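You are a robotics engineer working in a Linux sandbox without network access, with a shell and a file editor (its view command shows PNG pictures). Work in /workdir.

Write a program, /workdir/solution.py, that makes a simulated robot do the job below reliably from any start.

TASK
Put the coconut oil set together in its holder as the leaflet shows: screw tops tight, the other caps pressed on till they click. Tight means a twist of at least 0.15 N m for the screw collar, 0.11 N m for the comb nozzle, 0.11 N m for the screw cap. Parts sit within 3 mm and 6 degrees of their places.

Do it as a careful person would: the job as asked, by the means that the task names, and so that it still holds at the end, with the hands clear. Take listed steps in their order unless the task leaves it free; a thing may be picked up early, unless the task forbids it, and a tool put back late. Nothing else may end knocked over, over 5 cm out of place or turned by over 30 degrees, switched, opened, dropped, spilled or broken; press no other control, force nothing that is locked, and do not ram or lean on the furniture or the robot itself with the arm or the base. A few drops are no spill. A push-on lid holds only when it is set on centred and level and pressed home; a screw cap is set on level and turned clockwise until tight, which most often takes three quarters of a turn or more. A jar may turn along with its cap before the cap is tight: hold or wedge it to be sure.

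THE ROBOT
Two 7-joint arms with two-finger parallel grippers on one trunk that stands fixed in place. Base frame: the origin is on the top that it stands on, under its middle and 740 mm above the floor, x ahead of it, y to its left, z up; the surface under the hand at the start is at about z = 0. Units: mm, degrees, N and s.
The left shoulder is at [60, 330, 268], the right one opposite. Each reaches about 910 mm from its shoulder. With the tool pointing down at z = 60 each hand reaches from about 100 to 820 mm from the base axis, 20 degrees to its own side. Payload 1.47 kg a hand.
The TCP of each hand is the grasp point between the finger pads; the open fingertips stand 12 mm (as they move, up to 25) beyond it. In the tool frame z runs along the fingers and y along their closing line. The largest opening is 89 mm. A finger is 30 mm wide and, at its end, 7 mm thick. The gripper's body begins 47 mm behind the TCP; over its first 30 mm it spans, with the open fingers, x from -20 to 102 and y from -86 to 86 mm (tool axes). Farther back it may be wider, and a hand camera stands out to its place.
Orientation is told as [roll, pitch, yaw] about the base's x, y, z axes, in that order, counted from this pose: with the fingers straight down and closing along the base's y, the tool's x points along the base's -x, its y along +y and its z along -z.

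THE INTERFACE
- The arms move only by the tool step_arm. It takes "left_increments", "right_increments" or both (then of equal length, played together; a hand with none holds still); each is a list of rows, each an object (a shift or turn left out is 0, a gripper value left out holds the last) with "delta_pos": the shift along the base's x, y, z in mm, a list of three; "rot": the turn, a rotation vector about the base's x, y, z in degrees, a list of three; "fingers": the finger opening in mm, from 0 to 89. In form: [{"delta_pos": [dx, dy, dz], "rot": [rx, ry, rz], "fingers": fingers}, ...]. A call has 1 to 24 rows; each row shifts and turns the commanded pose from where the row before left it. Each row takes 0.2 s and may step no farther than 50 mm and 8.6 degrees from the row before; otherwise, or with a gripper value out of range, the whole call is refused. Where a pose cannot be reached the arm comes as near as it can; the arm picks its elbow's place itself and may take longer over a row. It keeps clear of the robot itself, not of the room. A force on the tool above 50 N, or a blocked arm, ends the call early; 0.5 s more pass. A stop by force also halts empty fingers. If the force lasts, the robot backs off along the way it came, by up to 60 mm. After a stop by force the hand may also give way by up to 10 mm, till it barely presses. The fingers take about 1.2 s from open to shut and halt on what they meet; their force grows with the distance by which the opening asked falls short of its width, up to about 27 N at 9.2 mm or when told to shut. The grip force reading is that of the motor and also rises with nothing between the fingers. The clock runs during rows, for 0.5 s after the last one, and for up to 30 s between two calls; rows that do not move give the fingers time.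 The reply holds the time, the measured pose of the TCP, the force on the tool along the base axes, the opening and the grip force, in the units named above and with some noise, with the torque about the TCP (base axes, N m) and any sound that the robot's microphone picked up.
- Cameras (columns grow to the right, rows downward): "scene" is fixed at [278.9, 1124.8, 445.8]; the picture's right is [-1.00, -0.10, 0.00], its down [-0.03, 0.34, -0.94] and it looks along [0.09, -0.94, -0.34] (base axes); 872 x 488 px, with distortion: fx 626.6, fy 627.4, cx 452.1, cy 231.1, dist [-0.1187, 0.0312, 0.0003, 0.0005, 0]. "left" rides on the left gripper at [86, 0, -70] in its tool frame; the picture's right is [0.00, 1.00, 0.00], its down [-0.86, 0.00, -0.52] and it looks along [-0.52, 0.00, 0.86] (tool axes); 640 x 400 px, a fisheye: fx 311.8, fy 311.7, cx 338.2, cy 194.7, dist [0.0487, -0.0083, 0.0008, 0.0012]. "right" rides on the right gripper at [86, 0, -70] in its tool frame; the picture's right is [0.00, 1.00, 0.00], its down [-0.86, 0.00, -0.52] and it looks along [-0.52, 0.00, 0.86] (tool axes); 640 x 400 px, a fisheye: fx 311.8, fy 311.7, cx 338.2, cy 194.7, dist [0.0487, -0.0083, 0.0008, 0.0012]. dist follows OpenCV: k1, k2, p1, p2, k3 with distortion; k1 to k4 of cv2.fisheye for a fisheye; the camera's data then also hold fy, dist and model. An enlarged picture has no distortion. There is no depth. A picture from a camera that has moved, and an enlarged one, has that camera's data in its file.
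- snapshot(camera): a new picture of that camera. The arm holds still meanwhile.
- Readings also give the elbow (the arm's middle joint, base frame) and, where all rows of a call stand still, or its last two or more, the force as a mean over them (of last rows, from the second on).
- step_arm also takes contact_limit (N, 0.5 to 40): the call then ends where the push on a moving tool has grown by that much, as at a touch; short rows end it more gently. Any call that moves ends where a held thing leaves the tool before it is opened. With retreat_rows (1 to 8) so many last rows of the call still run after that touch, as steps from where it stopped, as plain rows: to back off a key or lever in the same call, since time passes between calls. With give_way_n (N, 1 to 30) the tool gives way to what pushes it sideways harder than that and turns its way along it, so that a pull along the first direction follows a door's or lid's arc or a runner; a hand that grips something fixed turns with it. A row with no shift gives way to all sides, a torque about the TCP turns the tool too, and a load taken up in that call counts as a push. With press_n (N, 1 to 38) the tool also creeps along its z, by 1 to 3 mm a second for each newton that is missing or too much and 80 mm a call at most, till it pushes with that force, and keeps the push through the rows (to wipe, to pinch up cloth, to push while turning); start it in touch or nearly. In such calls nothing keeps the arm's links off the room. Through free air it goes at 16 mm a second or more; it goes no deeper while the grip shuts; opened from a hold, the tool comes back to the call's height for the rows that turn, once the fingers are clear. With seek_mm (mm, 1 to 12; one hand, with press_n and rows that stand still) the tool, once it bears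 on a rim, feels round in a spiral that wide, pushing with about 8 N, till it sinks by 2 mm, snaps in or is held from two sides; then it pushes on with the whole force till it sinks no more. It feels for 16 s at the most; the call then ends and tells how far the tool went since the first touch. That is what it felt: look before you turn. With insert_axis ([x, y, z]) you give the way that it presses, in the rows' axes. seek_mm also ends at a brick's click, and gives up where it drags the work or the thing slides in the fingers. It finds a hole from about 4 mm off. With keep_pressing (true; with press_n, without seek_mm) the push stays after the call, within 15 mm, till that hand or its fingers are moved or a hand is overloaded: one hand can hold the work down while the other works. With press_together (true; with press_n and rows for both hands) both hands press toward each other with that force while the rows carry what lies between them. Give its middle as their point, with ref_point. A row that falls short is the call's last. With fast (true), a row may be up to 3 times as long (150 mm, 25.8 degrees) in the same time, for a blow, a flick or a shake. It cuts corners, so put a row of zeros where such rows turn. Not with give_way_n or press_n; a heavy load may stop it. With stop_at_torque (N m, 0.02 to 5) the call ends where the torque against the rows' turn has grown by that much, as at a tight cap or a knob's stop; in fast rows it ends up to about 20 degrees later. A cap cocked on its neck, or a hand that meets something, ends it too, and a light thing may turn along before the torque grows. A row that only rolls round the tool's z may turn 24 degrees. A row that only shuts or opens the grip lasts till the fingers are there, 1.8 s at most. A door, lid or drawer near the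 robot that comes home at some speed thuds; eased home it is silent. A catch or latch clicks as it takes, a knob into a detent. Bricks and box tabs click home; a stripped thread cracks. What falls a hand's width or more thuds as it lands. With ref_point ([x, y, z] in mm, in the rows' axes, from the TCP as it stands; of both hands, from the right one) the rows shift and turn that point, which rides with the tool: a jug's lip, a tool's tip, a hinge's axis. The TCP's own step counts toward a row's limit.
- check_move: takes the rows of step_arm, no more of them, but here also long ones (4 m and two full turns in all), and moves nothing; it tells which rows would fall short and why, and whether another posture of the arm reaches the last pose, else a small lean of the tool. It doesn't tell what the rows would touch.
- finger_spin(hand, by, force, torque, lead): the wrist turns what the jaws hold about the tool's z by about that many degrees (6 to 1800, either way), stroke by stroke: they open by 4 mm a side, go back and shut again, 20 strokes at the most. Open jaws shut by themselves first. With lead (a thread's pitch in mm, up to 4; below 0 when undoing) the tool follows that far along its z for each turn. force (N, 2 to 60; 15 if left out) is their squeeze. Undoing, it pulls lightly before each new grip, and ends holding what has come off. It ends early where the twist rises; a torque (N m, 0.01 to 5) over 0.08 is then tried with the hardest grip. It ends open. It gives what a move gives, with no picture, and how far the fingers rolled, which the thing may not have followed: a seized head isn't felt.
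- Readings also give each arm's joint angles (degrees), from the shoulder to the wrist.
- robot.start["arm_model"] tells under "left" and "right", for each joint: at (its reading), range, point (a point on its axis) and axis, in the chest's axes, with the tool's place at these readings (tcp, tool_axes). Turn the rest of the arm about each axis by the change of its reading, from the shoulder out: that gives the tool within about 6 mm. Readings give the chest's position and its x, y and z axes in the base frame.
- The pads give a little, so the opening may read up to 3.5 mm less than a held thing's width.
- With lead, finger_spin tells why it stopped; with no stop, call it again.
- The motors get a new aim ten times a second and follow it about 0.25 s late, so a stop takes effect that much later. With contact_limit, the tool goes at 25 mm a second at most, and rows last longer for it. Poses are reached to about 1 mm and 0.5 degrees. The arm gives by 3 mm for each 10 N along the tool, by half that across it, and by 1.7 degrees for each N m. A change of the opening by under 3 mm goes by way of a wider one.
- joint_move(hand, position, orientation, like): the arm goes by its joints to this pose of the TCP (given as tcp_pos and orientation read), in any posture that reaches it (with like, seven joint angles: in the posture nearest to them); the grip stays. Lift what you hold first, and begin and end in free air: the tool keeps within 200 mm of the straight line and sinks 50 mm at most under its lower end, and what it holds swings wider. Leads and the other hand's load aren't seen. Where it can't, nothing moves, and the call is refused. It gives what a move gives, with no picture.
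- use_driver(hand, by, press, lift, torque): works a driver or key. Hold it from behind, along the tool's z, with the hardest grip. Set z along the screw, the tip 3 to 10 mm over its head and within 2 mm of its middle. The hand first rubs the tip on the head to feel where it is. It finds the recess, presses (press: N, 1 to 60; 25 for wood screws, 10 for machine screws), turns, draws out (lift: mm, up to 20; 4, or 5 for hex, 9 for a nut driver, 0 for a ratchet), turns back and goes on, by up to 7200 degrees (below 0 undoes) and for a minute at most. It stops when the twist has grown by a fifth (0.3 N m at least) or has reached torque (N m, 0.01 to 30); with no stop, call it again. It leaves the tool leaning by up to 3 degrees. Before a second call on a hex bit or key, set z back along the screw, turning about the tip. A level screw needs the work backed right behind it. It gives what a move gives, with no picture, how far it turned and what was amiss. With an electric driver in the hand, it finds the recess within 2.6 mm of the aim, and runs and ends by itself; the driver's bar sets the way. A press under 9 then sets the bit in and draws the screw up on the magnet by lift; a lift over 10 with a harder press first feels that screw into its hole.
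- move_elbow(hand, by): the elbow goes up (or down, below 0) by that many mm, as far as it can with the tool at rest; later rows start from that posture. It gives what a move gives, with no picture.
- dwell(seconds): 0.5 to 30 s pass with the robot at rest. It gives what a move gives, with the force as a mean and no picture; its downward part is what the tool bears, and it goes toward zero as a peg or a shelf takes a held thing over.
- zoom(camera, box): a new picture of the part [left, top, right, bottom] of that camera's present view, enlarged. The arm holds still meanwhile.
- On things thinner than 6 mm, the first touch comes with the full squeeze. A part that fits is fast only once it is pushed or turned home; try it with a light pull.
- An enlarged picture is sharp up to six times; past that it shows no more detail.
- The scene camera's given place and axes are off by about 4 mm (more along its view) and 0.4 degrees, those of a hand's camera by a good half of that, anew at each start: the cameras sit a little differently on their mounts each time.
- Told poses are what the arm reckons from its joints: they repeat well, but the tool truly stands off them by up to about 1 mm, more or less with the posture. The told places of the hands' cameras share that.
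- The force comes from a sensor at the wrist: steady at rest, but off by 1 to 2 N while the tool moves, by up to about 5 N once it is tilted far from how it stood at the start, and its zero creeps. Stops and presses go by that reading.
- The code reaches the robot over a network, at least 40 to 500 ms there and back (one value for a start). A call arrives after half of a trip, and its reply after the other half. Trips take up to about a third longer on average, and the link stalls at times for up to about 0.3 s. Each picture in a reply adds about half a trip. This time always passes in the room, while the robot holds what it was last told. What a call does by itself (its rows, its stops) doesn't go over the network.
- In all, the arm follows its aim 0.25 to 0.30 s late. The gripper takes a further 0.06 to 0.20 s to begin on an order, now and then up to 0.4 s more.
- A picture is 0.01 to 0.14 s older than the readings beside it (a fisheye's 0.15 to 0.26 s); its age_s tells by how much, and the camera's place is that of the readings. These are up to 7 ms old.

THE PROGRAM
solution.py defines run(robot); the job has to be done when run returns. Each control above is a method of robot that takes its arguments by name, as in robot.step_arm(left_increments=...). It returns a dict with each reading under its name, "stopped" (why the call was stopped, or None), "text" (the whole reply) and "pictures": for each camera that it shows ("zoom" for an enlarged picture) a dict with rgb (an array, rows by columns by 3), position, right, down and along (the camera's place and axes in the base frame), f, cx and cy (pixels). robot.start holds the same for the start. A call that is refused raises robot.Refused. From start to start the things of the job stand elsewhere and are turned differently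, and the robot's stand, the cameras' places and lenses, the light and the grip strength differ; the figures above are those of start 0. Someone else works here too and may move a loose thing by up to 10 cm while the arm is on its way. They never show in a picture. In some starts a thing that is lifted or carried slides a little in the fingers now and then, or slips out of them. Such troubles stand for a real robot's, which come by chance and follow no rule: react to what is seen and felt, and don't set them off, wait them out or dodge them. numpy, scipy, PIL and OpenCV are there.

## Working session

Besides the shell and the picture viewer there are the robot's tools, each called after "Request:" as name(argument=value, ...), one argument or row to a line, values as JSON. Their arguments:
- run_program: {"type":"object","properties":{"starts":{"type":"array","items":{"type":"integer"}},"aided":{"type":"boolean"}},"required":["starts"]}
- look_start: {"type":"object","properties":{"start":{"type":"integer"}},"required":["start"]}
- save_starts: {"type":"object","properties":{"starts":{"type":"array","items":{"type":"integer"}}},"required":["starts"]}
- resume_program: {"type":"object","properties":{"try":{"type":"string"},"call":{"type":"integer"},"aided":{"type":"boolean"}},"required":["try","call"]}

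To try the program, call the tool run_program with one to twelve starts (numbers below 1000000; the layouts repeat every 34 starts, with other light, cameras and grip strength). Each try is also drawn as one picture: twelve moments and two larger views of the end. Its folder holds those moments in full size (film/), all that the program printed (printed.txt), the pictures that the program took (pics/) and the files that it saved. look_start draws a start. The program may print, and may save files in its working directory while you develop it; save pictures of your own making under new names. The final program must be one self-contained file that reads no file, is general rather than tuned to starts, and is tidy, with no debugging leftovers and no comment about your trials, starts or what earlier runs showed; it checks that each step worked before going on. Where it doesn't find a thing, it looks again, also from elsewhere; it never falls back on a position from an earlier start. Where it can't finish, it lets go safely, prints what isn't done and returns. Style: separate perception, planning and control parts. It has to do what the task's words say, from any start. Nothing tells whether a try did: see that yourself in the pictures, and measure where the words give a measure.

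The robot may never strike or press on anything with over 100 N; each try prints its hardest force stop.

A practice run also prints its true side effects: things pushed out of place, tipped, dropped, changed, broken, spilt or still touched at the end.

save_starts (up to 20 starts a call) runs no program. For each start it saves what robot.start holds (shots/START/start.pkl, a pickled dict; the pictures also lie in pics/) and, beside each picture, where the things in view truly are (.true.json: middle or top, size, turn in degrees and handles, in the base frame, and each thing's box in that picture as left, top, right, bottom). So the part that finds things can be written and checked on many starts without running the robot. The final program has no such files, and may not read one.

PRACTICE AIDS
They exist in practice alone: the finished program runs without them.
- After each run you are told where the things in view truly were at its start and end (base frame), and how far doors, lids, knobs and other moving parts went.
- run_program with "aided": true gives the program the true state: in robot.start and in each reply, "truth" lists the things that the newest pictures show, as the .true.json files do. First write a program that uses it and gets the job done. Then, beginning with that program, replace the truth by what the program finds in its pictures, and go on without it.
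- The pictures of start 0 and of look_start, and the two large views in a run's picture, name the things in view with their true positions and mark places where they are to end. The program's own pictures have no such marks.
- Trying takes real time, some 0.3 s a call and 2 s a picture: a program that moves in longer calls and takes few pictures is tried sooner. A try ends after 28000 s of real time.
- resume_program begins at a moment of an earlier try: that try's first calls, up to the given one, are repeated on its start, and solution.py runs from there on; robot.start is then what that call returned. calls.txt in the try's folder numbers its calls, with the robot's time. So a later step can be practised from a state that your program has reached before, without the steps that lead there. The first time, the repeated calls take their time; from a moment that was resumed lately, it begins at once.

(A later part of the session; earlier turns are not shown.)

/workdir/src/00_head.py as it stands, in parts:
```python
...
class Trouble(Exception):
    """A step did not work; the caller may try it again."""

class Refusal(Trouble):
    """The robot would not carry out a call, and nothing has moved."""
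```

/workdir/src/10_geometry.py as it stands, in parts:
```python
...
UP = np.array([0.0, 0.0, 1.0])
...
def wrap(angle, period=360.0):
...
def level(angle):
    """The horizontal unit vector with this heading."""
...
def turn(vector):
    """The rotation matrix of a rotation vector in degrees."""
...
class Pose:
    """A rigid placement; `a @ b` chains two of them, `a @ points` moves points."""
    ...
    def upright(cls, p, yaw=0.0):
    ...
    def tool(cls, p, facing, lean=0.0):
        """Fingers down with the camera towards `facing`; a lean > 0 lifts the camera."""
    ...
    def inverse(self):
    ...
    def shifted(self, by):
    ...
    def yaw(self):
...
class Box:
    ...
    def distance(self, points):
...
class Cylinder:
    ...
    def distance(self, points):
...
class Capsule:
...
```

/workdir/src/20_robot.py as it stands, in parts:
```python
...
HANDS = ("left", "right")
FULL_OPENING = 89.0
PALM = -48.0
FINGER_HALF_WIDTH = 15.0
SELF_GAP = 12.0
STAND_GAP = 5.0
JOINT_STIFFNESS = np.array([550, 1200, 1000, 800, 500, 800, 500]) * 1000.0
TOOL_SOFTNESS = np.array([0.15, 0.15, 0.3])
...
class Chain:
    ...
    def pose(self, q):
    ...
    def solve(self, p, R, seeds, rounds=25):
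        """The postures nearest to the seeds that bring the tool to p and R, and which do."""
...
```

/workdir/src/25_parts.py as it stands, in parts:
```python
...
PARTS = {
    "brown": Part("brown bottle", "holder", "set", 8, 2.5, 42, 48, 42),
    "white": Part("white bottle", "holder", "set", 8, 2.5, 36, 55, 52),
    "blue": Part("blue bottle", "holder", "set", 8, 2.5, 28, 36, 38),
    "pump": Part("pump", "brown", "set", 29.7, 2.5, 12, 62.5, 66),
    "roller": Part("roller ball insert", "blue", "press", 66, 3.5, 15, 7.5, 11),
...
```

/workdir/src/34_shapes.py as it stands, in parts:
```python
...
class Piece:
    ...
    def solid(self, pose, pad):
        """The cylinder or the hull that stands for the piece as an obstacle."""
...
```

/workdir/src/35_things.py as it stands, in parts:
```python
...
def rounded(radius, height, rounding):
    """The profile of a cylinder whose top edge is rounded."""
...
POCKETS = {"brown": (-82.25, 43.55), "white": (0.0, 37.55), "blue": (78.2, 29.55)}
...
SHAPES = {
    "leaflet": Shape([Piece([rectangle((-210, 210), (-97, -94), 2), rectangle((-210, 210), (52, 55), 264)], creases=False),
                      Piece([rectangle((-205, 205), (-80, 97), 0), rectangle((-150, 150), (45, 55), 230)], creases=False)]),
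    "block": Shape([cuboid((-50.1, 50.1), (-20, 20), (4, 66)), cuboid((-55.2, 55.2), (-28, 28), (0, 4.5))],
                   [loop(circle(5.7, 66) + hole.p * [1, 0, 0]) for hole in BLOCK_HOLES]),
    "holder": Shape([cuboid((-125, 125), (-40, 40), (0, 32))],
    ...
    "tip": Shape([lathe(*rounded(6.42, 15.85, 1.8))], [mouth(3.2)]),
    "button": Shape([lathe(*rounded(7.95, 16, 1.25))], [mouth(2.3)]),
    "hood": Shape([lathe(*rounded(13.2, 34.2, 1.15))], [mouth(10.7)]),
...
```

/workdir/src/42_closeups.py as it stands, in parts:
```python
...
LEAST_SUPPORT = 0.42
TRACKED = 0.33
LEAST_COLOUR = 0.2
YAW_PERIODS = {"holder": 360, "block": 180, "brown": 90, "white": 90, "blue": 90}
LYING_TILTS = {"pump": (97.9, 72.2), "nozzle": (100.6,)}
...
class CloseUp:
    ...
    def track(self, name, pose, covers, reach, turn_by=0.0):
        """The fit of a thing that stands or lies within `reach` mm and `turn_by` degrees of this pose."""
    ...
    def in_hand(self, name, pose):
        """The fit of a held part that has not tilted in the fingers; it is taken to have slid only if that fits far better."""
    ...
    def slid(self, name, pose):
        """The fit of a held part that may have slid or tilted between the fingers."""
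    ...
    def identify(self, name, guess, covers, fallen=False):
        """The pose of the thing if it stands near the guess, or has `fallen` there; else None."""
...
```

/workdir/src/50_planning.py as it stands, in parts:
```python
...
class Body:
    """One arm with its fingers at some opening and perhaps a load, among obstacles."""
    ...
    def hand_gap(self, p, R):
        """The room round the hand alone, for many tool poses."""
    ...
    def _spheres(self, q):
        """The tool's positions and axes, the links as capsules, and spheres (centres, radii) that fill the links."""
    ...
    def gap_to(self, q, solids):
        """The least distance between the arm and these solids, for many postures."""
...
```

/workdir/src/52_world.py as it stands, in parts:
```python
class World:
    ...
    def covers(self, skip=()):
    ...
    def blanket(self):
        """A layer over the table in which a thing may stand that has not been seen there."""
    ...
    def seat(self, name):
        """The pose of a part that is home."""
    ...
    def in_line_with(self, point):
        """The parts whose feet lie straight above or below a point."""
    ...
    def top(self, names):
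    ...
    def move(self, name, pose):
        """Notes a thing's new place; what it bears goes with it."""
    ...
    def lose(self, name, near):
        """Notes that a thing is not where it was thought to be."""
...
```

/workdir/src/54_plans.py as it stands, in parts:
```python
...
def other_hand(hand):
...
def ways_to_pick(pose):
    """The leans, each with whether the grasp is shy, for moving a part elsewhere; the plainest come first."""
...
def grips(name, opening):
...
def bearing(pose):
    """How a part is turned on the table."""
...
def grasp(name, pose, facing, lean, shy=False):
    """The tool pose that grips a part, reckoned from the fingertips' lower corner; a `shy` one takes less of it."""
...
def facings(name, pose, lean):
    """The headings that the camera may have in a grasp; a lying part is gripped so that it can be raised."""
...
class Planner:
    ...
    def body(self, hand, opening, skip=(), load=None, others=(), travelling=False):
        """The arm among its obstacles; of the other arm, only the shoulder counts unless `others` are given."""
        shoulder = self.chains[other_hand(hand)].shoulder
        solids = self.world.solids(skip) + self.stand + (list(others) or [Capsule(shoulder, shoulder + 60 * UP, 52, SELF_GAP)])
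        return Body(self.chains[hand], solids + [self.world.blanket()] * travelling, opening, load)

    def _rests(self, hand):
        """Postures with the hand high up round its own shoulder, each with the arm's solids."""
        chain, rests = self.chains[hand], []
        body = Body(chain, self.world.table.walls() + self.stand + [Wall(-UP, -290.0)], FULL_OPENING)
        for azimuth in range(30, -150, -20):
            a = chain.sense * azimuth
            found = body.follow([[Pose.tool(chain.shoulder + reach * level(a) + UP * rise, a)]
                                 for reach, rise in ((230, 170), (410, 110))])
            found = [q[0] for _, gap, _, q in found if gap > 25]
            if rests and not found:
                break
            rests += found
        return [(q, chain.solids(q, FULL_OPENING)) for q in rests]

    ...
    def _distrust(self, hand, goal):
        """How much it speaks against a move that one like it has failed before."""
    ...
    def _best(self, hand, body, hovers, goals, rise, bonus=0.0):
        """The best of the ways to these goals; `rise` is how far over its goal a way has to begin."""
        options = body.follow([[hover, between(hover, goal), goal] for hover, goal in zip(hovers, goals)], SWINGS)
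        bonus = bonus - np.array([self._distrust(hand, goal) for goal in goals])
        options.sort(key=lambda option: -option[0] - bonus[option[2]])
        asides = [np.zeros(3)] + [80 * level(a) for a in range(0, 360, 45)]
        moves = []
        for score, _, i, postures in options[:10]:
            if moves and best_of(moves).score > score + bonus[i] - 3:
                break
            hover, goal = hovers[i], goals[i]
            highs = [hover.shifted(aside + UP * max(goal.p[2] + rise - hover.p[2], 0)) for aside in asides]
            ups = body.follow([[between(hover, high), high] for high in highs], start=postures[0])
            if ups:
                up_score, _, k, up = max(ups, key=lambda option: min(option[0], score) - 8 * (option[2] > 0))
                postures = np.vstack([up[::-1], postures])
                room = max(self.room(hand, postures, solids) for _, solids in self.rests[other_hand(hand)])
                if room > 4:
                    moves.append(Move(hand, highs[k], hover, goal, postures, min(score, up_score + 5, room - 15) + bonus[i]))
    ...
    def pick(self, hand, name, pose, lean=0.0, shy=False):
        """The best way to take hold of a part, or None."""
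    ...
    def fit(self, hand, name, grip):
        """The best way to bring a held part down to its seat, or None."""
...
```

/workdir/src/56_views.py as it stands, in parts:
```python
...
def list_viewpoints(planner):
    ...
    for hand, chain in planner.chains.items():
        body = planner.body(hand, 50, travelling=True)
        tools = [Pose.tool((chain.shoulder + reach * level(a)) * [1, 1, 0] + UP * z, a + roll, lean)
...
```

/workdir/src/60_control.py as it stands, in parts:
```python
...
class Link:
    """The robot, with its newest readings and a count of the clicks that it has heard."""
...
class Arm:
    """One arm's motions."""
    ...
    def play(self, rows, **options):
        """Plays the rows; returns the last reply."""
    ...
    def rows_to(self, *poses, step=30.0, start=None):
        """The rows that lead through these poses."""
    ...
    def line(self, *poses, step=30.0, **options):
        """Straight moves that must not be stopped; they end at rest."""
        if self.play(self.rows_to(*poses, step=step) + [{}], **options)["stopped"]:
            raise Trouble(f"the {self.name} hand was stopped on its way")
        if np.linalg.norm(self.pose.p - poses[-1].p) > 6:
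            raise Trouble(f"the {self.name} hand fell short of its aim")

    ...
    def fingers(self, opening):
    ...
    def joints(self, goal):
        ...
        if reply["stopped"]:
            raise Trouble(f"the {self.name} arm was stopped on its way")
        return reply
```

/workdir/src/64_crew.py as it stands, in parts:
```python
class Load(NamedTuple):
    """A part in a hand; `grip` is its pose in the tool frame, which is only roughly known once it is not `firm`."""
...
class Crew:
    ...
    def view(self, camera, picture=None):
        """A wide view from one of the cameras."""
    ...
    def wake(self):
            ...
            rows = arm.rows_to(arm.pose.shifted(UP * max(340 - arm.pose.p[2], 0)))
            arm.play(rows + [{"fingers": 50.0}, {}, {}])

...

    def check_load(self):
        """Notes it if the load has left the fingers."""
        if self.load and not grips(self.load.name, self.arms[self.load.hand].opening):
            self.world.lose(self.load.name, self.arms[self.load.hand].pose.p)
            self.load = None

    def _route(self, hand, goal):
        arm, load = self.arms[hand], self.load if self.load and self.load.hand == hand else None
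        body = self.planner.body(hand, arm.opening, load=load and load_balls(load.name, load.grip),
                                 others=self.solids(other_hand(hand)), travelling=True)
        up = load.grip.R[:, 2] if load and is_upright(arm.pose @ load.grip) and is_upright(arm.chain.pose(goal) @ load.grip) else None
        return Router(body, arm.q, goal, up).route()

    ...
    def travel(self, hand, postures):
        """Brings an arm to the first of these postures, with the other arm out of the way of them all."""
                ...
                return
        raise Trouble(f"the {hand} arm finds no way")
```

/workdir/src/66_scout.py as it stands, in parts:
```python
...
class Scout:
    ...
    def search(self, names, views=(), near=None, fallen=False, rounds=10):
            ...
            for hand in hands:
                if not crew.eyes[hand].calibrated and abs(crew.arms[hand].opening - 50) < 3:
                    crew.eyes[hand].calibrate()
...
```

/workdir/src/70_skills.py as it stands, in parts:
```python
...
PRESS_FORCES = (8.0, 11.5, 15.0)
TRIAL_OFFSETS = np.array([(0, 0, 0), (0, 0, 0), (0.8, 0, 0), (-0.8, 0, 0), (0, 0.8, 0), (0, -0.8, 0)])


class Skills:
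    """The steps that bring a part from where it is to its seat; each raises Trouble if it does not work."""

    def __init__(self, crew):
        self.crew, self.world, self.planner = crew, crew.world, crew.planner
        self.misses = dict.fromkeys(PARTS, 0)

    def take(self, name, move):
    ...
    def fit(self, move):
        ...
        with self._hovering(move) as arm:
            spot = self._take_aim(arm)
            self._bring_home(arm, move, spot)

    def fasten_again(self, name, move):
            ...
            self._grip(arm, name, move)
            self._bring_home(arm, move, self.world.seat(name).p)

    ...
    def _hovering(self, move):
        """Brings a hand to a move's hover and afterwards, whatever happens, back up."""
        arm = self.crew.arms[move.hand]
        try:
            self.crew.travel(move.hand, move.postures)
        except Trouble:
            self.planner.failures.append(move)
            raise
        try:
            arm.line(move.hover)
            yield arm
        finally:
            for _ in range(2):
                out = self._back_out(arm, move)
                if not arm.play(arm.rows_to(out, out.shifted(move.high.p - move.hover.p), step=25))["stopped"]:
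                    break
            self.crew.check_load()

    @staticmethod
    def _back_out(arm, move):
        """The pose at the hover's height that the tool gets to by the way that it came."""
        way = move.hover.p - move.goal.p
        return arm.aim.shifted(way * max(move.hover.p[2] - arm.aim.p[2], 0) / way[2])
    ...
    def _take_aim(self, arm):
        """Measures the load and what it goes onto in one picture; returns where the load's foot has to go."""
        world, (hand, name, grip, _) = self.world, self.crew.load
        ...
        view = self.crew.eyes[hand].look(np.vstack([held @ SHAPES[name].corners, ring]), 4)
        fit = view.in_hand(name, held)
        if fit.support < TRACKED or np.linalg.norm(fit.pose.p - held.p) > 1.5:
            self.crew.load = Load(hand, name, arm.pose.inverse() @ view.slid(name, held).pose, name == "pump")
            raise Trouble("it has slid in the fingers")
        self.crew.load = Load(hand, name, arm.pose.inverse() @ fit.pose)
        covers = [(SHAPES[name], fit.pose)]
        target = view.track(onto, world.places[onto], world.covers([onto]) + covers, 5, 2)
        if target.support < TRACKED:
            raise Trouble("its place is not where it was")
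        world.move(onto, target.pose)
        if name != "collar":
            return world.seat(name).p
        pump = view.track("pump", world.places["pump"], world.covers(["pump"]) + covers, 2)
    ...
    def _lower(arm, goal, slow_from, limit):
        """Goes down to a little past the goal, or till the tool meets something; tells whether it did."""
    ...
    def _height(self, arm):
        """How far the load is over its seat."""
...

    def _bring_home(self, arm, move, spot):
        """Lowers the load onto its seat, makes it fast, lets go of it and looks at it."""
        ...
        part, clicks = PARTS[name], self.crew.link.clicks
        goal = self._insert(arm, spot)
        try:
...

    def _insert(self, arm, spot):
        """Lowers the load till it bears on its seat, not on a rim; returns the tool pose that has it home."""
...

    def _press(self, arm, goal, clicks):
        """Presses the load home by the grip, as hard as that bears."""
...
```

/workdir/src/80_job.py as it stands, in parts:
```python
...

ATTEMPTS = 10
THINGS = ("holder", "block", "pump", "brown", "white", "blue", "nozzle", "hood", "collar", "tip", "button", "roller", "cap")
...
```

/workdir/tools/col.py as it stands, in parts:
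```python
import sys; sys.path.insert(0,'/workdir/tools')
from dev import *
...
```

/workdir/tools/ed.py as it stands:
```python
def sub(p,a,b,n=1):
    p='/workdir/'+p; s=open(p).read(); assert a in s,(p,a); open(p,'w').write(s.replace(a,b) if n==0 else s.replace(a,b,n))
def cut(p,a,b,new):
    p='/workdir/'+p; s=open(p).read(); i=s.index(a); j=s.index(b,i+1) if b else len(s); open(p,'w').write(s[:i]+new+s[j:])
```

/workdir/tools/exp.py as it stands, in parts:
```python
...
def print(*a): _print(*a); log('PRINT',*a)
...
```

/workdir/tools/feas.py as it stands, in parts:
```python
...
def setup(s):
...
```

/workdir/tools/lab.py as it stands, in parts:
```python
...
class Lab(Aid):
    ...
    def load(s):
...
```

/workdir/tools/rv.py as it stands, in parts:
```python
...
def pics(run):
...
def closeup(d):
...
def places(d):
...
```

```bash
cd /workdir && python3 - <<'E'
import sys
sys.path.insert(0,'/workdir/tools')
from ed import *
sub('src/35_things.py','rounded(7.95, 16, 1.25)','rounded(7.9, 15.75, 1.1)')
E
grep -n "PRINT" runs/027_start25/log.txt | head -5; n=$(grep -n "PRINT blue" runs/027_start25/log.txt | head -1 | cut -d: -f1); sed -n "$((n-10)),$((n+3))p" runs/027_start25/log.txt | cut -c1-200; grep -v "^ " runs/027_start25/calls.txt | head -3 | cut -c1-200; cat tools/feas.py | head -40
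```

```text
147:PRINT blue bottle: the left hand fell short of its aim
152:PRINT blue bottle: the left hand fell short of its aim
157:PRINT blue bottle: the left hand fell short of its aim
162:PRINT blue bottle: the left hand fell short of its aim
167:PRINT blue bottle: the left hand fell short of its aim
90 159s step_ l line<_hovering<__enter__ p[287.9 222.6 116.4] o[  0.1  -0.1 170.8] F[-0.1 -0.2 -0.1] Mz -0.01 w 42.4
91 0s zoom l look<_look_at<_grip pic29
   fit blue track<_grip<take sup 0.83/265 d[ 0.2 -1.4  0. ] r[ 0.   0.  -0.1] true[0.  0.7 0. ] -0.3
92 163s step_ l line<_grip<take p[288.3 221.1  60.9] o[  0.1  -0.1 170.8] F[ 0.  -0.4 -0.2] Mz -0.01 w 42.4
93 165s step_ l fingers<_grip<take p[288.3 221.1  61. ] o[  0.1  -0.1 170.8] F[ 0.  -0.3  0. ] Mz -0.01 w 28.0
94 167s step_ l _hovering<__exit__<take p[288.4 220.8 183.3] o[  0.1  -0.1 170.8] F[ 0.1 -0.3 -0.7] Mz -0.02 w 28.0
95 169s joint r joints<_reach<travel p[-201.9 -643.9  377.9] o[ 0.  -0.1 50.1] F[-0.4 -0.2  0. ] Mz 0.00 w 54.4 dq 4
96 172s joint l joints<_reach<travel p[ 198.6 -171.   182.2] o[ 0.   0.  82.6] F[-0.2 -0.2 -0.7] Mz -0.01 w 28.0 dq 3
97 174s step_ l line<_hovering<__enter__ p[ 128.6 -171.4  117.2] o[ 0.   0.  82.6] F[ 0.  -0.3 -0.9] Mz -0.02 w 28.0
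98 176s step_ l _hovering<__enter__<fit p[ 208.9 -171.   193.7] o[ 0.1  0.  82.6] F[-0.2  0.  -1. ] Mz -0.02 w 28.0
PRINT blue bottle: the left hand fell short of its aim
99 178s joint r joints<_reach<travel p[-203.4 -643.7  377.6] o[ 0.  -0.1 50.1] F[-0.2  0.   0.3] Mz 0.01 w 54.4 dq 4
100 179s joint l joints<_reach<travel p[ 198.2 -171.4  183. ] o[ 0.   0.  82.6] F[ 0.1 -0.2 -0.8] Mz -0.01 w 28.0 dq 5
101 180s step_ l line<_hovering<__enter__ p[ 130.8 -171.1  119.6] o[ 0.   0.  82.6] F[-0.1 -0.2 -0.8] Mz -0.02 w 28.0
1 5.6 s step_arm
2 7.7 s step_arm
3 7.9 s snapshot
from chk1 import *
def setup(s):
    st=start(s); chest=Pose(st["chest position"],np.transpose(st["chest axes"])); chains={h:Chain(st['arm_model'][h],chest) for h in HANDS}
    views=[View(Picture(d),table_tint(d['rgb'])) for d in st['pictures'].values()]
    W=World(Table(views))
    T=things(s)
    for n,t in T.items(): W.places[n]=tpose(t)
    W.places['nozzle']=W.places['nozzle']@Pose([-3.5,0,0]); W.places['block']=W.places['pump']@BLOCK_HOLES[0].inverse()
    return W,Planner(W,chains)
if __name__=='__main__':
  for s in map(int,sys.argv[1:]) if len(sys.argv)>1 else LAYOUTS:
    t0=time.time(); W,P=setup(s); out=[]
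    for n in PARTS:
        o=''
        for k in range(3):
            if n not in W.places: o=n+'?'; break
            L=P.leg(n)
            if not L: o+=f'[{n} FAIL]'; break
            l=round(L.pick.goal.lean); o+=f"{L.pick.hand[0]}{L.score:.0f}"+(f'@{l}' if l else '')
            if L.spot is None: break
            o+='>'; W.places[n]=Pose(L.spot)
        out.append(o); W.places[n]=W.seat(n)
    print(s,*out,f'{time.time()-t0:.0f}s',flush=True)
```

```bash
cd /workdir && cat > /tmp/t3.py <<'E'
import sys; sys.path.insert(0,'/workdir/tools')
from feas import *
W,P=setup(25)
W.places['brown']=W.seat('brown'); W.places['white']=W.seat('white')
print('holder',W.places['holder'].p,W.places['holder'].yaw,[W.seat(n).p.round() for n in POCKETS])
for h in HANDS:
  for lean in (0,-15,15,-30,30):
    m=P.fit(h,'blue',grasp('blue',Pose(),0,lean).inverse())
    print(h,lean,m and (round(m.score,1),m.goal.yaw.round(),m.postures[2].round()))
m=P.fit('left','blue',grasp('blue',Pose(),0,0).inverse())
ch=P.chains['left']; b=P.body('left',28)
for p in ([128.6,-171.4,117.2],[118.2,-171,106]):
    q=ch.solve(np.array([p]),Pose.tool(p,82.6).R[None],m.postures[2])[0]; print(q.round())
    _,_,_,(c,s)=b._spheres(q)
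    for i,so in enumerate(P.stand):
        d=so.distance(c[0])-s; k=d[3:].argmin()+3
        g=b.gap_to(q,[so])
        print(i,type(so).__name__,'link',b.link[k],round(d[k],1),c[0][k].round(),'all',g.round(1))
E
python3 /tmp/t3.py; grep -n "fell short\|stopped" runs/02[4-7]*/printed.txt | grep -v start25 | cut -c1-140
```

```text
holder [128. -94.   0.] -97.0 [array([138., -12.,   8.]), array([128., -94.,   8.]), array([ 118., -172.,    8.])]
runs/024_start5/printed.txt:1:brown bottle: the right arm was stopped on its way
runs/024_start5/printed.txt:4:screw cap: the right arm was stopped on its way
runs/025_start8/printed.txt:1:comb nozzle: the left hand was stopped on its way
runs/027_start27/printed.txt:2:white bottle: the right arm was stopped on its wayTraceback (most recent call last):
  File "/tmp/t3.py", line 9, in <module>
    print(h,lean,m and (round(m.score,1),m.goal.yaw.round(),m.postures[2].round()))
                                         ^^^^^^^^^^^^^^^^
AttributeError: 'float' object has no attribute 'round'
```

```bash
cd /workdir && sed -i 's/m.goal.yaw.round()/round(m.goal.yaw)/' /tmp/t3.py && python3 /tmp/t3.py
```

```text
holder [128. -94.   0.] -97.0 [array([138., -12.,   8.]), array([128., -94.,   8.]), array([ 118., -172.,    8.])]
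left 0 (np.float64(5.4), -97, array([ 83.,  16.,   0., 119.,  -0.,  46., -14.]))
left -15 (np.float64(7.1), -7, array([ 72.,  19.,   6., 113.,  15.,  54.,  61.]))
left 15 (np.float64(7.6), -97, array([ 81.,   8.,   2., 133.,   8.,  24., -22.]))
left -30 (np.float64(6.7), -7, array([ 62.,  25.,  12., 107.,  25.,  64.,  52.]))
left 30 (np.float64(7.6), -97, array([ 78.,   7.,  10., 141.,  52.,   4., -60.]))
right 0 None
right -15 (np.float64(11.9), 83, array([ 72., -42.,   1., 170.,  -2.,  66.,  -9.]))
right 15 (np.float64(-3.6), -97, array([ 44., -48.,  33., 170.,  20.,  69., 151.]))
right -30 (np.float64(6.6), -7, array([ 49., -39., -10., 171.,  17.,  68.,  40.]))
right 30 (np.float64(1.0), 173, array([  66.,  -43.,  -29.,  172.,    5.,   66., -129.]))
[[104.  16. -23. 118.   8.  48. 159.]]
0 Cylinder link 9 276.6 [  83. -104.  364.] all [60.]
1 Cylinder link 9 253.6 [  83. -104.  364.] all [60.]
2 Box link 9 226.4 [  83. -104.  364.] all [60.]
3 Cylinder link 9 249.6 [  83. -104.  364.] all [60.]
4 Capsule link 8 102.8 [ 86. -37. 422.] all [60.]
5 Cylinder link 2 88.9 [ 21. 309. 374.] all [-18.9]
6 Cylinder link 2 306.9 [ 21. 309. 374.] all [60.]
7 Box link 2 275.9 [-10. 317. 374.] all [60.]
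8 Cylinder link 10 165.0 [ 133. -131.  364.] all [57.6]
9 Cylinder link 10 335.9 [ 133. -131.  364.] all [60.]
10 Box link 9 334.9 [  83. -104.  364.] all [60.]
[[105.  17. -23. 119.   9.  46. 160.]]
0 Cylinder link 9 264.1 [  74. -103.  353.] all [60.]
1 Cylinder link 9 241.0 [  74. -103.  353.] all [60.]
2 Box link 9 215.4 [  74. -103.  353.] all [60.]
3 Cylinder link 9 235.7 [  74. -103.  353.] all [60.]
4 Capsule link 8 93.0 [ 78. -38. 413.] all [60.]
5 Cylinder link 2 88.4 [ 20. 308. 373.] all [-18.9]
6 Cylinder link 2 306.4 [ 20. 308. 373.] all [60.]
7 Box link 2 275.4 [-11. 317. 373.] all [60.]
8 Cylinder link 10 155.8 [ 123. -131.  353.] all [53.8]
9 Cylinder link 10 324.5 [ 123. -131.  353.] all [60.]
10 Box link 10 323.7 [ 123. -131.  353.] all [60.]
```

```bash
cd /workdir && cat tools/build.py; sed -n 94,98p runs/027_start25/calls.txt; cat > /tmp/e1.py <<'E'
def run(robot):
    L=Link(robot); a=Arm(L,'left')
    print(a.pose.p,a.q,Arm(L,'right').q)
    for tgt,yaw in (([118.2,-171,106],82.6),([118.2,-171,61],82.6),([128,-171,106],82.6),([124,-171,61],82.6),([118.2,-171,61],-7.4),([118.2,-171,61],-97.4)):
        rows=a.rows_to(Pose.tool(a.pose.p,yaw),Pose.tool(np.r_[tgt[:2],a.pose.p[2]],yaw),Pose.tool(tgt,yaw),step=50)
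        rows=[{'delta_pos':[0,0,0],'rot':[0,0,yaw-82.6]},{'delta_pos':[tgt[0]-a.pose.p[0],tgt[1]-a.pose.p[1],0]},{'delta_pos':[0,0,tgt[2]-a.pose.p[2]]}]
        print(tgt,yaw,robot.check_move(left_increments=rows)['text'][:400])
E
python3 tools/build.py /tmp/e1.py
```

```text
import sys,glob,os
def source(): return ''.join(open(f).read() for f in sorted(glob.glob('/workdir/src/*.py')))
if __name__=='__main__':
    s=source()
    for f in sys.argv[1:]: s+='\n\n'+open(f).read()
    open('/workdir/solution.py','w').write(s); compile(s,'solution.py','exec'); print(len(s.splitlines()),'lines')
94 166.8 s step_arm
95 169.0 s joint_move
96 171.8 s joint_move
97 174.1 s step_arm
98 176.0 s step_arm
2406 lines
```

Request:
resume_program(
  try="runs/027_start25",
  call=96,
)

```text
start 25: the program ran to its end; ended at 173 s after 6 calls; force stops 0; side effects: oil roll bottle is still touched; picture: runs/028_start25/film.png
truly, at the start (base frame, mm): marble bottle holder middle [128.0, -94.0, 16.0], turned -97.0 degrees; brown square bottle middle [162.0, 228.0, 44.0], turned -112.0 degrees; white square bottle middle [482.0, 315.0, 49.0], turned 16.0 degrees; blue square bottle middle [288.0, 220.0, 36.0], turned -9.0 degrees; pump middle [285.0, -259.0, 50.0], turned -90.0 degrees; screw collar middle [286.0, -473.0, 10.0], turned 12.0 degrees; pump button middle [354.0, -191.0, 8.0], turned -79.0 degrees; pump hood middle [17.0, -189.0, 17.0], turned -57.0 degrees; comb nozzle middle [276.0, 124.0, 36.0], turned -118.0 degrees; tip cap middle [227.0, 157.0, 8.0], turned -17.0 degrees; roller ball insert middle [241.0, -127.0, 10.0], turned -27.0 degrees; screw cap middle [46.0, -408.0, 15.0], turned 114.0 degrees; leaflet middle [504.0, -98.0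, 133.0], turned -95.0 degrees
truly, at the end (base frame, mm): marble bottle holder middle [128.0, -94.0, 16.0], turned -97.0 degrees; brown square bottle middle [139.0, -13.0, 52.0], turned -97.0 degrees; white square bottle middle [128.0, -94.0, 57.0], turned -97.0 degrees; blue square bottle middle [198.0, -171.0, 158.0], turned -97.0 degrees; pump middle [285.0, -259.0, 50.0], turned -90.0 degrees; pump button middle [354.0, -191.0, 8.0], turned -79.0 degrees; pump hood middle [17.0, -189.0, 17.0], turned -57.0 degrees; comb nozzle middle [276.0, 124.0, 36.0], turned -118.0 degrees; tip cap middle [227.0, 157.0, 8.0], turned -17.0 degrees; roller ball insert middle [241.0, -127.0, 10.0], turned -27.0 degrees; screw cap middle [46.0, -408.0, 15.0], turned 114.0 degrees; leaflet middle [504.0, -98.0, 133.0], turned -95.0 degrees
[ 198.6 -170.8  182.5] [ 74.4  11.9   0.2 109.9   0.   58.2 -22.9] [-125.6  -12.7   -3.7  105.7   -0.8   87.1    0.8]
[118.2, -171, 106] 82.6 left hand would fall short: row 2, 3 (row 2: the arm would meet the other arm; short by 10.0 mm and 0.0 degrees; no clear posture reaches the last pose from here; it does with the tool turned by [-12.0, -9.0, 0.0] degrees about the base axes)
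[118.2, -171, 61] 82.6 left hand would fall short: row 2, 3 (row 2: the arm would meet the other arm; short by 10.0 mm and 0.0 degrees; no clear posture reaches the last pose from here; it does with the tool turned by [-12.0, -9.0, 0.0] degrees about the base axes)
[128, -171, 106] 82.6 left hand would fall short: row 3 (row 3: the arm would meet the other arm; short by 17.0 mm and 0.0 degrees; no clear posture reaches the last pose from here; it does with the tool turned by [-12.0, -9.0, 0.0] degrees about the base axes)
[124, -171, 61] 82.6 left hand would fall short: row 2, 3 (row 2: the arm would meet the other arm; short by 5.0 mm and 0.0 degrees; another posture of the arm reaches the last pose)
[118.2, -171, 61] -7.4 every row is in reach
[118.2, -171, 61] -97.4 every row is in reach
```

```bash
cd /workdir && n=$(grep -n "PRINT white" runs/027_start27/log.txt | head -1 | cut -d: -f1); sed -n "$((n-7)),$((n+22))p" runs/027_start27/log.txt | cut -c1-230; grep -h "STOP" runs/02[3-7]*/log.txt | sed 's/.*STOP //' | sed 's/[0-9.]\+/N/g' | sort | uniq -c
```

```text
96 0s zoom r look<_look_at<_grip pic28
   fit white track<_grip<take sup 0.72/268 d[ 0.3 -3.4  0. ] r[0.  0.  0.5] true[ 0.8 -0.2  0. ] 0.5
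97 182s step_ r line<_grip<take p[ 288.2 -224.3   79.2] o[   0.     0.1 -119.4] F[-0.1  0.1  0.1] Mz 0.01 w 49.9
98 183s step_ r fingers<_grip<take p[ 288.1 -224.3   79.1] o[   0.     0.1 -119.4] F[-0.3  0.2  0.2] Mz 0.00 w 36.0
99 185s step_ r _hovering<__exit__<take p[ 287.7 -224.6  201.1] o[   0.     0.  -119.4] F[-0.3 -0.1 -1.2] Mz 0.00 w 36.0
100 187s joint l joints<_reach<travel p[463.5 401.3 378.8] o[   0.2    0.2 -170.1] F[-0.3  0.1 -0.4] Mz 0.00 w 47.7 dq 0
101 190s joint r joints<_reach<travel p[348.4 -68.1 341.7] o[   0.1    0.  -131.3] F[-0.3  0.1  0. ] Mz 0.00 w 0.0 dq 1 HEARD thud, thud STOP stopped (right hand): the held thing left the tool; the commanded pose is now the measur
PRINT white bottle: the right arm was stopped on its way
102 0s snaps s view<search<_find pic29
103 0s snaps l glance<view<search pic30
104 0s snaps r glance<view<search pic31
   cand white 0.68(27) 0.63(23) 0.36(490) 0.32(481)
105 0s zoom r look<_close_up<_examine pic32
   bears white identify<_examine<search True sup 0.87/255 col 0.81 tilt 90 at[369.2 -83.9  18. ] true[ 43.2 -20.9  18. ] -27.7
PRINT white bottle: no arm can get at it
PRINT white bottle: no arm can get at it
PRINT white bottle: no arm can get at it
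PRINT white bottle: no arm can get at it
PRINT white bottle: no arm can get at it
PRINT white bottle: no arm can get at it
PRINT white bottle: no arm can get at it
PRINT white bottle: no arm can get at it
106 206s joint r joints<_reach<retire p[350.2 -69.5 342.3] o[   0.2    0.  -131.7] F[ 1.6 -1.   0.4] Mz -0.01 w 0.0 dq 10 STOP stopped (right hand): the held thing left the tool; the commanded pose is now the measured one
PRINT Not done: white bottle, blue bottle, pump, roller ball insert, screw cap, screw collar, comb nozzle, tip cap, pump button, pump hood
END calls 106 pics 32 cpu 49 real 222 MB 316
      4 stopped (right hand): the held thing left the tool; the commanded pose is now the measured one
      3 stopped in row N (left hand): it sank and bears again, or is held from two sides; the commanded pose is now the measured one
     73 stopped in row N (left hand): the force on the tool changed by as much as was asked; the commanded pose now lies on the row's line, as far along as t
     46 stopped in row N (left hand): the force on the tool changed by as much as was asked; the commanded pose now lies on the row's line, as far along as th
      1 stopped in row N (left hand): the force on the tool passed its limit at N N (the readings are from after the stop); the commanded pose is now the mea
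      2 stopped in row N (left hand): the held thing left the tool; the commanded pose is now the measured one
     19 stopped in row N (left hand): the torque grew by the amount asked; the commanded pose is now the measured one
      5 stopped in row N (right hand): it sank and bears again, or is held from two sides; the commanded pose is now the measured one
     53 stopped in row N (right hand): the force on the tool changed by as much as was asked; the commanded pose now lies on the row's line, as far along as 
     51 stopped in row N (right hand): the force on the tool changed by as much as was asked; the commanded pose now lies on the row's line, as far along as t
      1 stopped in row N (right hand): the held thing left the tool; the commanded pose is now the measured one
     16 stopped in row N (right hand): the torque grew by the amount asked; the commanded pose is now the measured one
```

```bash
cd /workdir && python3 - <<'E'
import sys
sys.path.insert(0,'/workdir/tools')
from ed import *
sub('src/00_head.py','''class Refusal(Trouble):''','''class Blocked(Trouble):
    """An arm did not get to where it was to go."""


class Refusal(Trouble):''')
p='src/60_control.py'
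sub(p,'raise Trouble(f"the {self.name} hand was','raise Blocked(f"the {self.name} hand was')
sub(p,'raise Trouble(f"the {self.name} hand fell','raise Blocked(f"the {self.name} hand fell')
sub(p,'raise Trouble(f"the {self.name} arm was','raise Blocked(f"the {self.name} arm was')
p='src/64_crew.py'
sub(p,'raise Trouble(f"the {hand} arm finds','raise Blocked(f"the {hand} arm finds')
cut(p,'    def check_load(','    def _route(','''    def check_load(self):
        """Notes it if the load has left the fingers, or has turned between them."""
        if self.load:
            arm, name = self.arms[self.load.hand], self.load.name
            if arm.opening < 2:
                self.world.lose(name, arm.pose.p)
                self.load = None
                arm.fingers(HALF_OPEN)
            elif not grips(name, arm.opening):
                self.load = self.load._replace(firm=False)

''')
sub(p,'{"fingers": 50.0}','{"fingers": HALF_OPEN}')
sub('src/20_robot.py','FULL_OPENING = 89.0\n','FULL_OPENING = 89.0\nHALF_OPEN = 50.0\n')
sub('src/20_robot.py','SELF_GAP = 12.0\n','SELF_GAP = 12.0\nCOLUMN_GAP = 19.0\n')
sub('src/66_scout.py','.opening - 50) < 3','.opening - HALF_OPEN) < 3')
sub('src/56_views.py','planner.body(hand, 50,','planner.body(hand, HALF_OPEN,')
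p='src/54_plans.py'
cut(p,'        """The arm among its obstacles;','    def _rests(','''        """The arm among its obstacles; of the other arm, only the column and shoulder count unless `others` are given."""
        shoulder = self.chains[other_hand(hand)].shoulder
        others = [Capsule(shoulder * [1, 1, 0], shoulder, 52, COLUMN_GAP), *(others or [Capsule(shoulder, shoulder + 60 * UP, 52, SELF_GAP)])]
        solids = self.world.solids(skip) + self.stand + others + [self.world.blanket()] * travelling
        return Body(self.chains[hand], solids, opening, load)

''')
sub(p,'''        bonus = bonus - np.array([self._distrust(hand, goal) for goal in goals])
        options.sort(key=lambda option: -option[0] - bonus[option[2]])
''','''        distrust = np.array([self._distrust(hand, goal) for goal in goals])
        bonus = bonus - distrust
        options = sorted((option for option in options if distrust[option[2]] < 25), key=lambda option: -option[0] - bonus[option[2]])
''')
p='src/70_skills.py'
cut(p,'TRIAL_OFFSETS =','\n\nclass Skills','''PECKS = np.array([(0, 0, 0), (0, 0, 0), (1.2, 0, 0), (-1.2, 0, 0), (0, 1.1, 0), (0, -1.1, 0), (2.3, 0, 0), (-2.3, 0, 0)])
GUIDES = {"cap": "roller"}
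''')
sub(p,'        self.misses = dict.fromkeys(PARTS, 0)\n','')
cut(p,'        arm = self.crew.arms[move.hand]\n        try:\n            self.crew.travel','    @staticmethod\n    def _back_out','''        arm = self.crew.arms[move.hand]
        try:
            self.crew.travel(move.hand, move.postures)
            try:
                arm.line(move.hover, contact_limit=10)
                yield arm
            finally:
                self._withdraw(arm, move)
        except Blocked:
            self.planner.failures.append(move)
            raise

    def _withdraw(self, arm, move):
        for _ in range(2):
            out = self._back_out(arm, move)
            if not arm.play(arm.rows_to(out, out.shifted(move.high.p - move.hover.p), step=25))["stopped"]:
                break
        self.crew.check_load()

''')
cut(p,'        fit = view.in_hand(name, held)','    @staticmethod\n    def _lower','''        fit = view.in_hand(name, held)
        if fit.support < (TRACKED if np.linalg.norm(fit.pose.p - held.p) < 1.5 else SURE):
            self.crew.load = Load(hand, name, arm.pose.inverse() @ view.slid(name, held).pose, name == "pump")
            raise Trouble("it has slid in the fingers")
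        self.crew.load = Load(hand, name, arm.pose.inverse() @ fit.pose)
        guide = GUIDES.get(name, onto)
        target = view.track(guide, world.places[guide], world.covers([guide]) + [(SHAPES[name], fit.pose)], 5, 2)
        if target.support < TRACKED:
            raise Trouble("its place is not where it was")
        world.move(onto, target.pose @ world.places[guide].inverse() @ world.places[onto])

''')
sub(p,'''"""Measures the load and what it goes onto in one picture; returns where the load's foot has to go."""''','''"""Measures the load and what it goes onto in one picture."""''')
sub(p,'''            spot = self._take_aim(arm)
            self._bring_home(arm, move, spot)''','''            self._take_aim(arm)
            self._bring_home(arm, move)''')
sub(p,'self._bring_home(arm, move, self.world.seat(name).p)','self._bring_home(arm, move)')
sub(p,'def _bring_home(self, arm, move, spot):','def _bring_home(self, arm, move):')
sub(p,'self._insert(arm, spot)','self._insert(arm)')
cut(p,'    def _insert(','    def _press(','''    def _has_entered(self, arm):
        return self._height(arm) < PARTS[self.crew.load.name].travel

    def _insert(self, arm):
        """Lowers the load till it bears on its seat, not on a rim; returns the tool pose that has it home."""
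        _, name, grip, _ = self.crew.load
        seat, yaw = self.world.seat(name), (arm.pose @ grip).yaw
        if name in POCKETS:
            yaw += wrap(seat.yaw - yaw, 90)
        goal = Pose.upright(seat.p, yaw) @ grip.inverse()
        entry = self.world.top(self.world.in_line_with(seat.p) + [PARTS[name].onto]) - seat.p[2] + 3
        if self._height(arm) > entry:
            arm.line(goal.shifted(UP * self._height(arm)), goal.shifted(UP * entry), step=10)
        goal = self._push_in(arm, goal) if name in POCKETS else self._peck_in(arm, goal)
        if not self._has_entered(arm):
            raise Trouble("it came down on a rim")
        return goal

    def _push_in(self, arm, goal):
        """Pushes a bottle into its pocket; its rounded foot finds the way."""
        for _ in range(2):
            self._lower(arm, goal, 10, 5)
            if self._has_entered(arm):
                return goal
        arm.play([{}] * 3, press_n=10, seek_mm=3)
        return arm.pose

    def _peck_in(self, arm, aim):
        """Tries the aim and then spots round it, lifting the load off whatever it meets."""
        name = self.crew.load.name
        for offset in PECKS @ turn(UP * arm.pose.yaw).T:
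            goal = aim.shifted(offset)
            if name == "collar":
                self._centre_pump(arm, goal)
            self._lower(arm, goal, PARTS[name].travel + 8, 3)
            if self._has_entered(arm):
                break
            arm.line(arm.aim.shifted(UP * 3))
        return goal

    @staticmethod
    def _centre_pump(arm, goal):
        """Swirls the collar round the loose pump, just over its flange, which nudges the pump to the middle."""
        middle = goal.shifted(UP * 16)
        swirl = [middle.shifted(radius * level(36 * k)) for k, radius in enumerate(np.linspace(5.6, 4.2, 20))]
        arm.line(middle, *swirl, middle, contact_limit=8)

''')
sub('src/42_closeups.py','TRACKED = 0.33\n','TRACKED = 0.33\nSURE = 0.55\n')
sub('src/80_job.py','ATTEMPTS = 10','ATTEMPTS = 14')
E
python3 tools/build.py && cat > /tmp/t4.py <<'E'
import sys; sys.path.insert(0,'/workdir/tools')
from feas import *
from rv import pics,places,closeup
W,P=setup(27)
d=pics('027_start27')[32]; W.places=places(d)
v=closeup(d); t=d['T']['white']
pose=v.identify('white',Pose([*t['centre'][:2],0]),W.covers(),True); W.places['white']=pose
print(pose.p,bearing(pose),{n:p.p[:2].round() for n,p in W.places.items()},W.places['leaflet'].yaw)
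for h in HANDS:
  for lean,shy in ways_to_pick(pose):
    m=P.pick(h,'white',pose,lean); 
    g=[grasp('white',pose,f,lean) for f in facings('white',pose,lean)]
    b=P.body(h,50,['white'])
    print(h,lean,m and round(m.score,1),[b.hand_gap(x.p[None],x.R[None]).round() for x in g])
import pickle; pickle.dump({n:(p.p,p.R) for n,p in W.places.items()},open('/tmp/w27.pkl','wb'))
E
python3 /tmp/t4.py; rm -f view/a.png; S=0.8 C=2 python3 tools/rv.py 027_start27 31 32
```

```text
2434 lines
[369.16 -83.91  18.  ] 152.28166953814844 {'leaflet': array([531., 104.]), 'holder': array([349., 242.]), 'blue': array([426., 203.]), 'nozzle': array([322., 110.]), 'collar': array([285., -89.]), 'tip': array([222., 327.]), 'roller': array([205., 220.]), 'block': array([212.,  21.]), 'pump': array([230.,  40.]), 'hood': array([145., 176.]), 'button': array([46., 95.]), 'cap': array([171.,  79.]), 'brown': array([410., 298.]), 'white': array([369., -84.])} -132.95910205512962
left 50 None [array([-15.])]
left 60 None [array([-31.])]
left -45 None [array([-30.])]
left 40 None [array([-3.])]
left 70 None [array([-36.])]
left -55 None [array([-24.])]
left 0 None [array([-17.]), array([-17.])]
left -15 None [array([-7.])]
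left 15 None [array([-7.])]
right 50 None [array([-15.])]
right 60 None [array([-31.])]
right -45 None [array([-30.])]
right 40 None [array([-3.])]
right 70 None [array([-36.])]
right -55 None [array([-24.])]
right 0 None [array([-17.]), array([-17.])]
right -15 None [array([-7.])]
right 15 None [array([-7.])]
```

View /workdir/view/a.png

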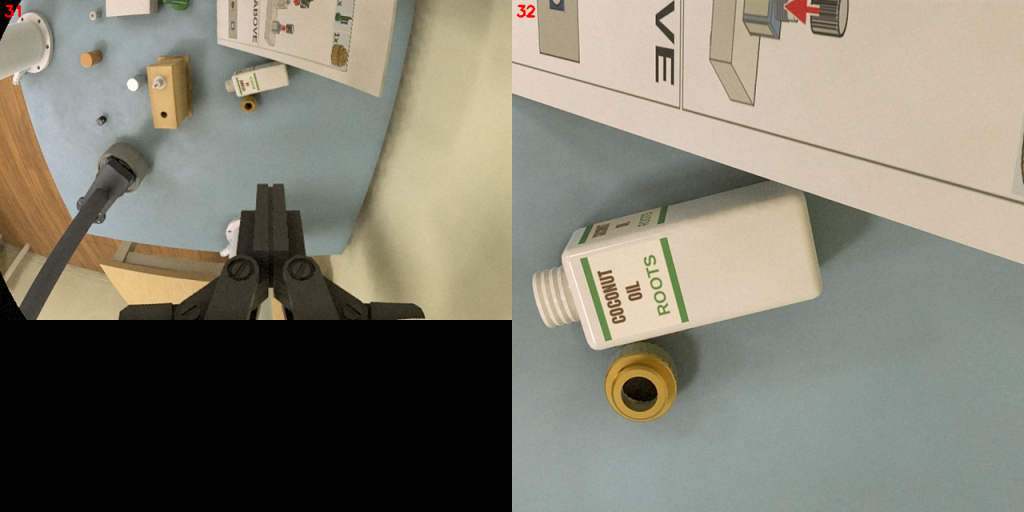

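```bash
cd /workdir && cat > /tmp/t5.py <<'E'
import sys,pickle; sys.path.insert(0,'/workdir/tools')
from feas import *
W,P=setup(27)
W.places={n:Pose(*v) for n,v in pickle.load(open('/tmp/w27.pkl','rb')).items()}
pose=W.places['white']; ch=P.chains['right']
for lean in (50,40,-45,0,15,30,-15):
  for along in (-25,-12,0,12,24):
    o=[]
    for f in facings('white',pose,lean):
      g=grasp('white',pose,f,lean).shifted(pose.R[:,2]*along)
      for op in (50,44):
        gaps={n:Body(ch,[pc.solid(p,6.0 if n=='leaflet' else 1.0) for pc in SHAPES[n].pieces],op).hand_gap(g.p[None],g.R[None])[0] for n,p in W.places.items() if n!='white'}
        k=sorted(gaps,key=gaps.get)[:1]; o+=[f'{n[:4]} {gaps[n]:.0f}' for n in k]
    print(lean,along,o)
E
python3 /tmp/t5.py
```

```text
50 -25 ['leaf -9', 'leaf -12']
50 -12 ['bloc -9', 'bloc -9']
50 0 ['bloc -15', 'bloc -15']
50 12 ['bloc -21', 'bloc -21']
50 24 ['bloc -25', 'bloc -25']
40 -25 ['leaf -13', 'leaf -14']
40 -12 ['leaf -6', 'leaf -5']
40 0 ['leaf -3', 'leaf -1']
40 12 ['coll -7', 'bloc -5']
40 24 ['bloc -7', 'bloc -7']
-45 -25 ['leaf -12', 'leaf -13']
-45 -12 ['bloc -19', 'bloc -19']
-45 0 ['bloc -30', 'bloc -30']
-45 12 ['bloc -38', 'bloc -38']
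-45 24 ['bloc -27', 'bloc -27']
0 -25 ['leaf -14', 'leaf -14', 'leaf -14', 'leaf -14']
0 -12 ['leaf -15', 'leaf -16', 'leaf -15', 'leaf -16']
0 0 ['leaf -17', 'leaf -16', 'leaf -17', 'leaf -16']
0 12 ['leaf -8', 'leaf -9', 'leaf -8', 'leaf -9']
0 24 ['coll -6', 'coll -4', 'coll -6', 'coll -4']
15 -25 ['leaf -17', 'leaf -15']
15 -12 ['leaf -16', 'leaf -16']
15 0 ['leaf -7', 'leaf -8']
15 12 ['coll -6', 'coll -4']
15 24 ['coll -3', 'coll -3']
30 -25 ['leaf -17', 'leaf -15']
30 -12 ['leaf -8', 'leaf -9']
30 0 ['leaf -5', 'leaf -2']
30 12 ['coll -6', 'coll -5']
30 24 ['coll -2', 'coll -1']
-15 -25 ['leaf -17', 'leaf -15']
-15 -12 ['leaf -16', 'leaf -16']
-15 0 ['leaf -7', 'leaf -8']
-15 12 ['coll -6', 'coll -4']
-15 24 ['coll -3', 'coll -3']
```

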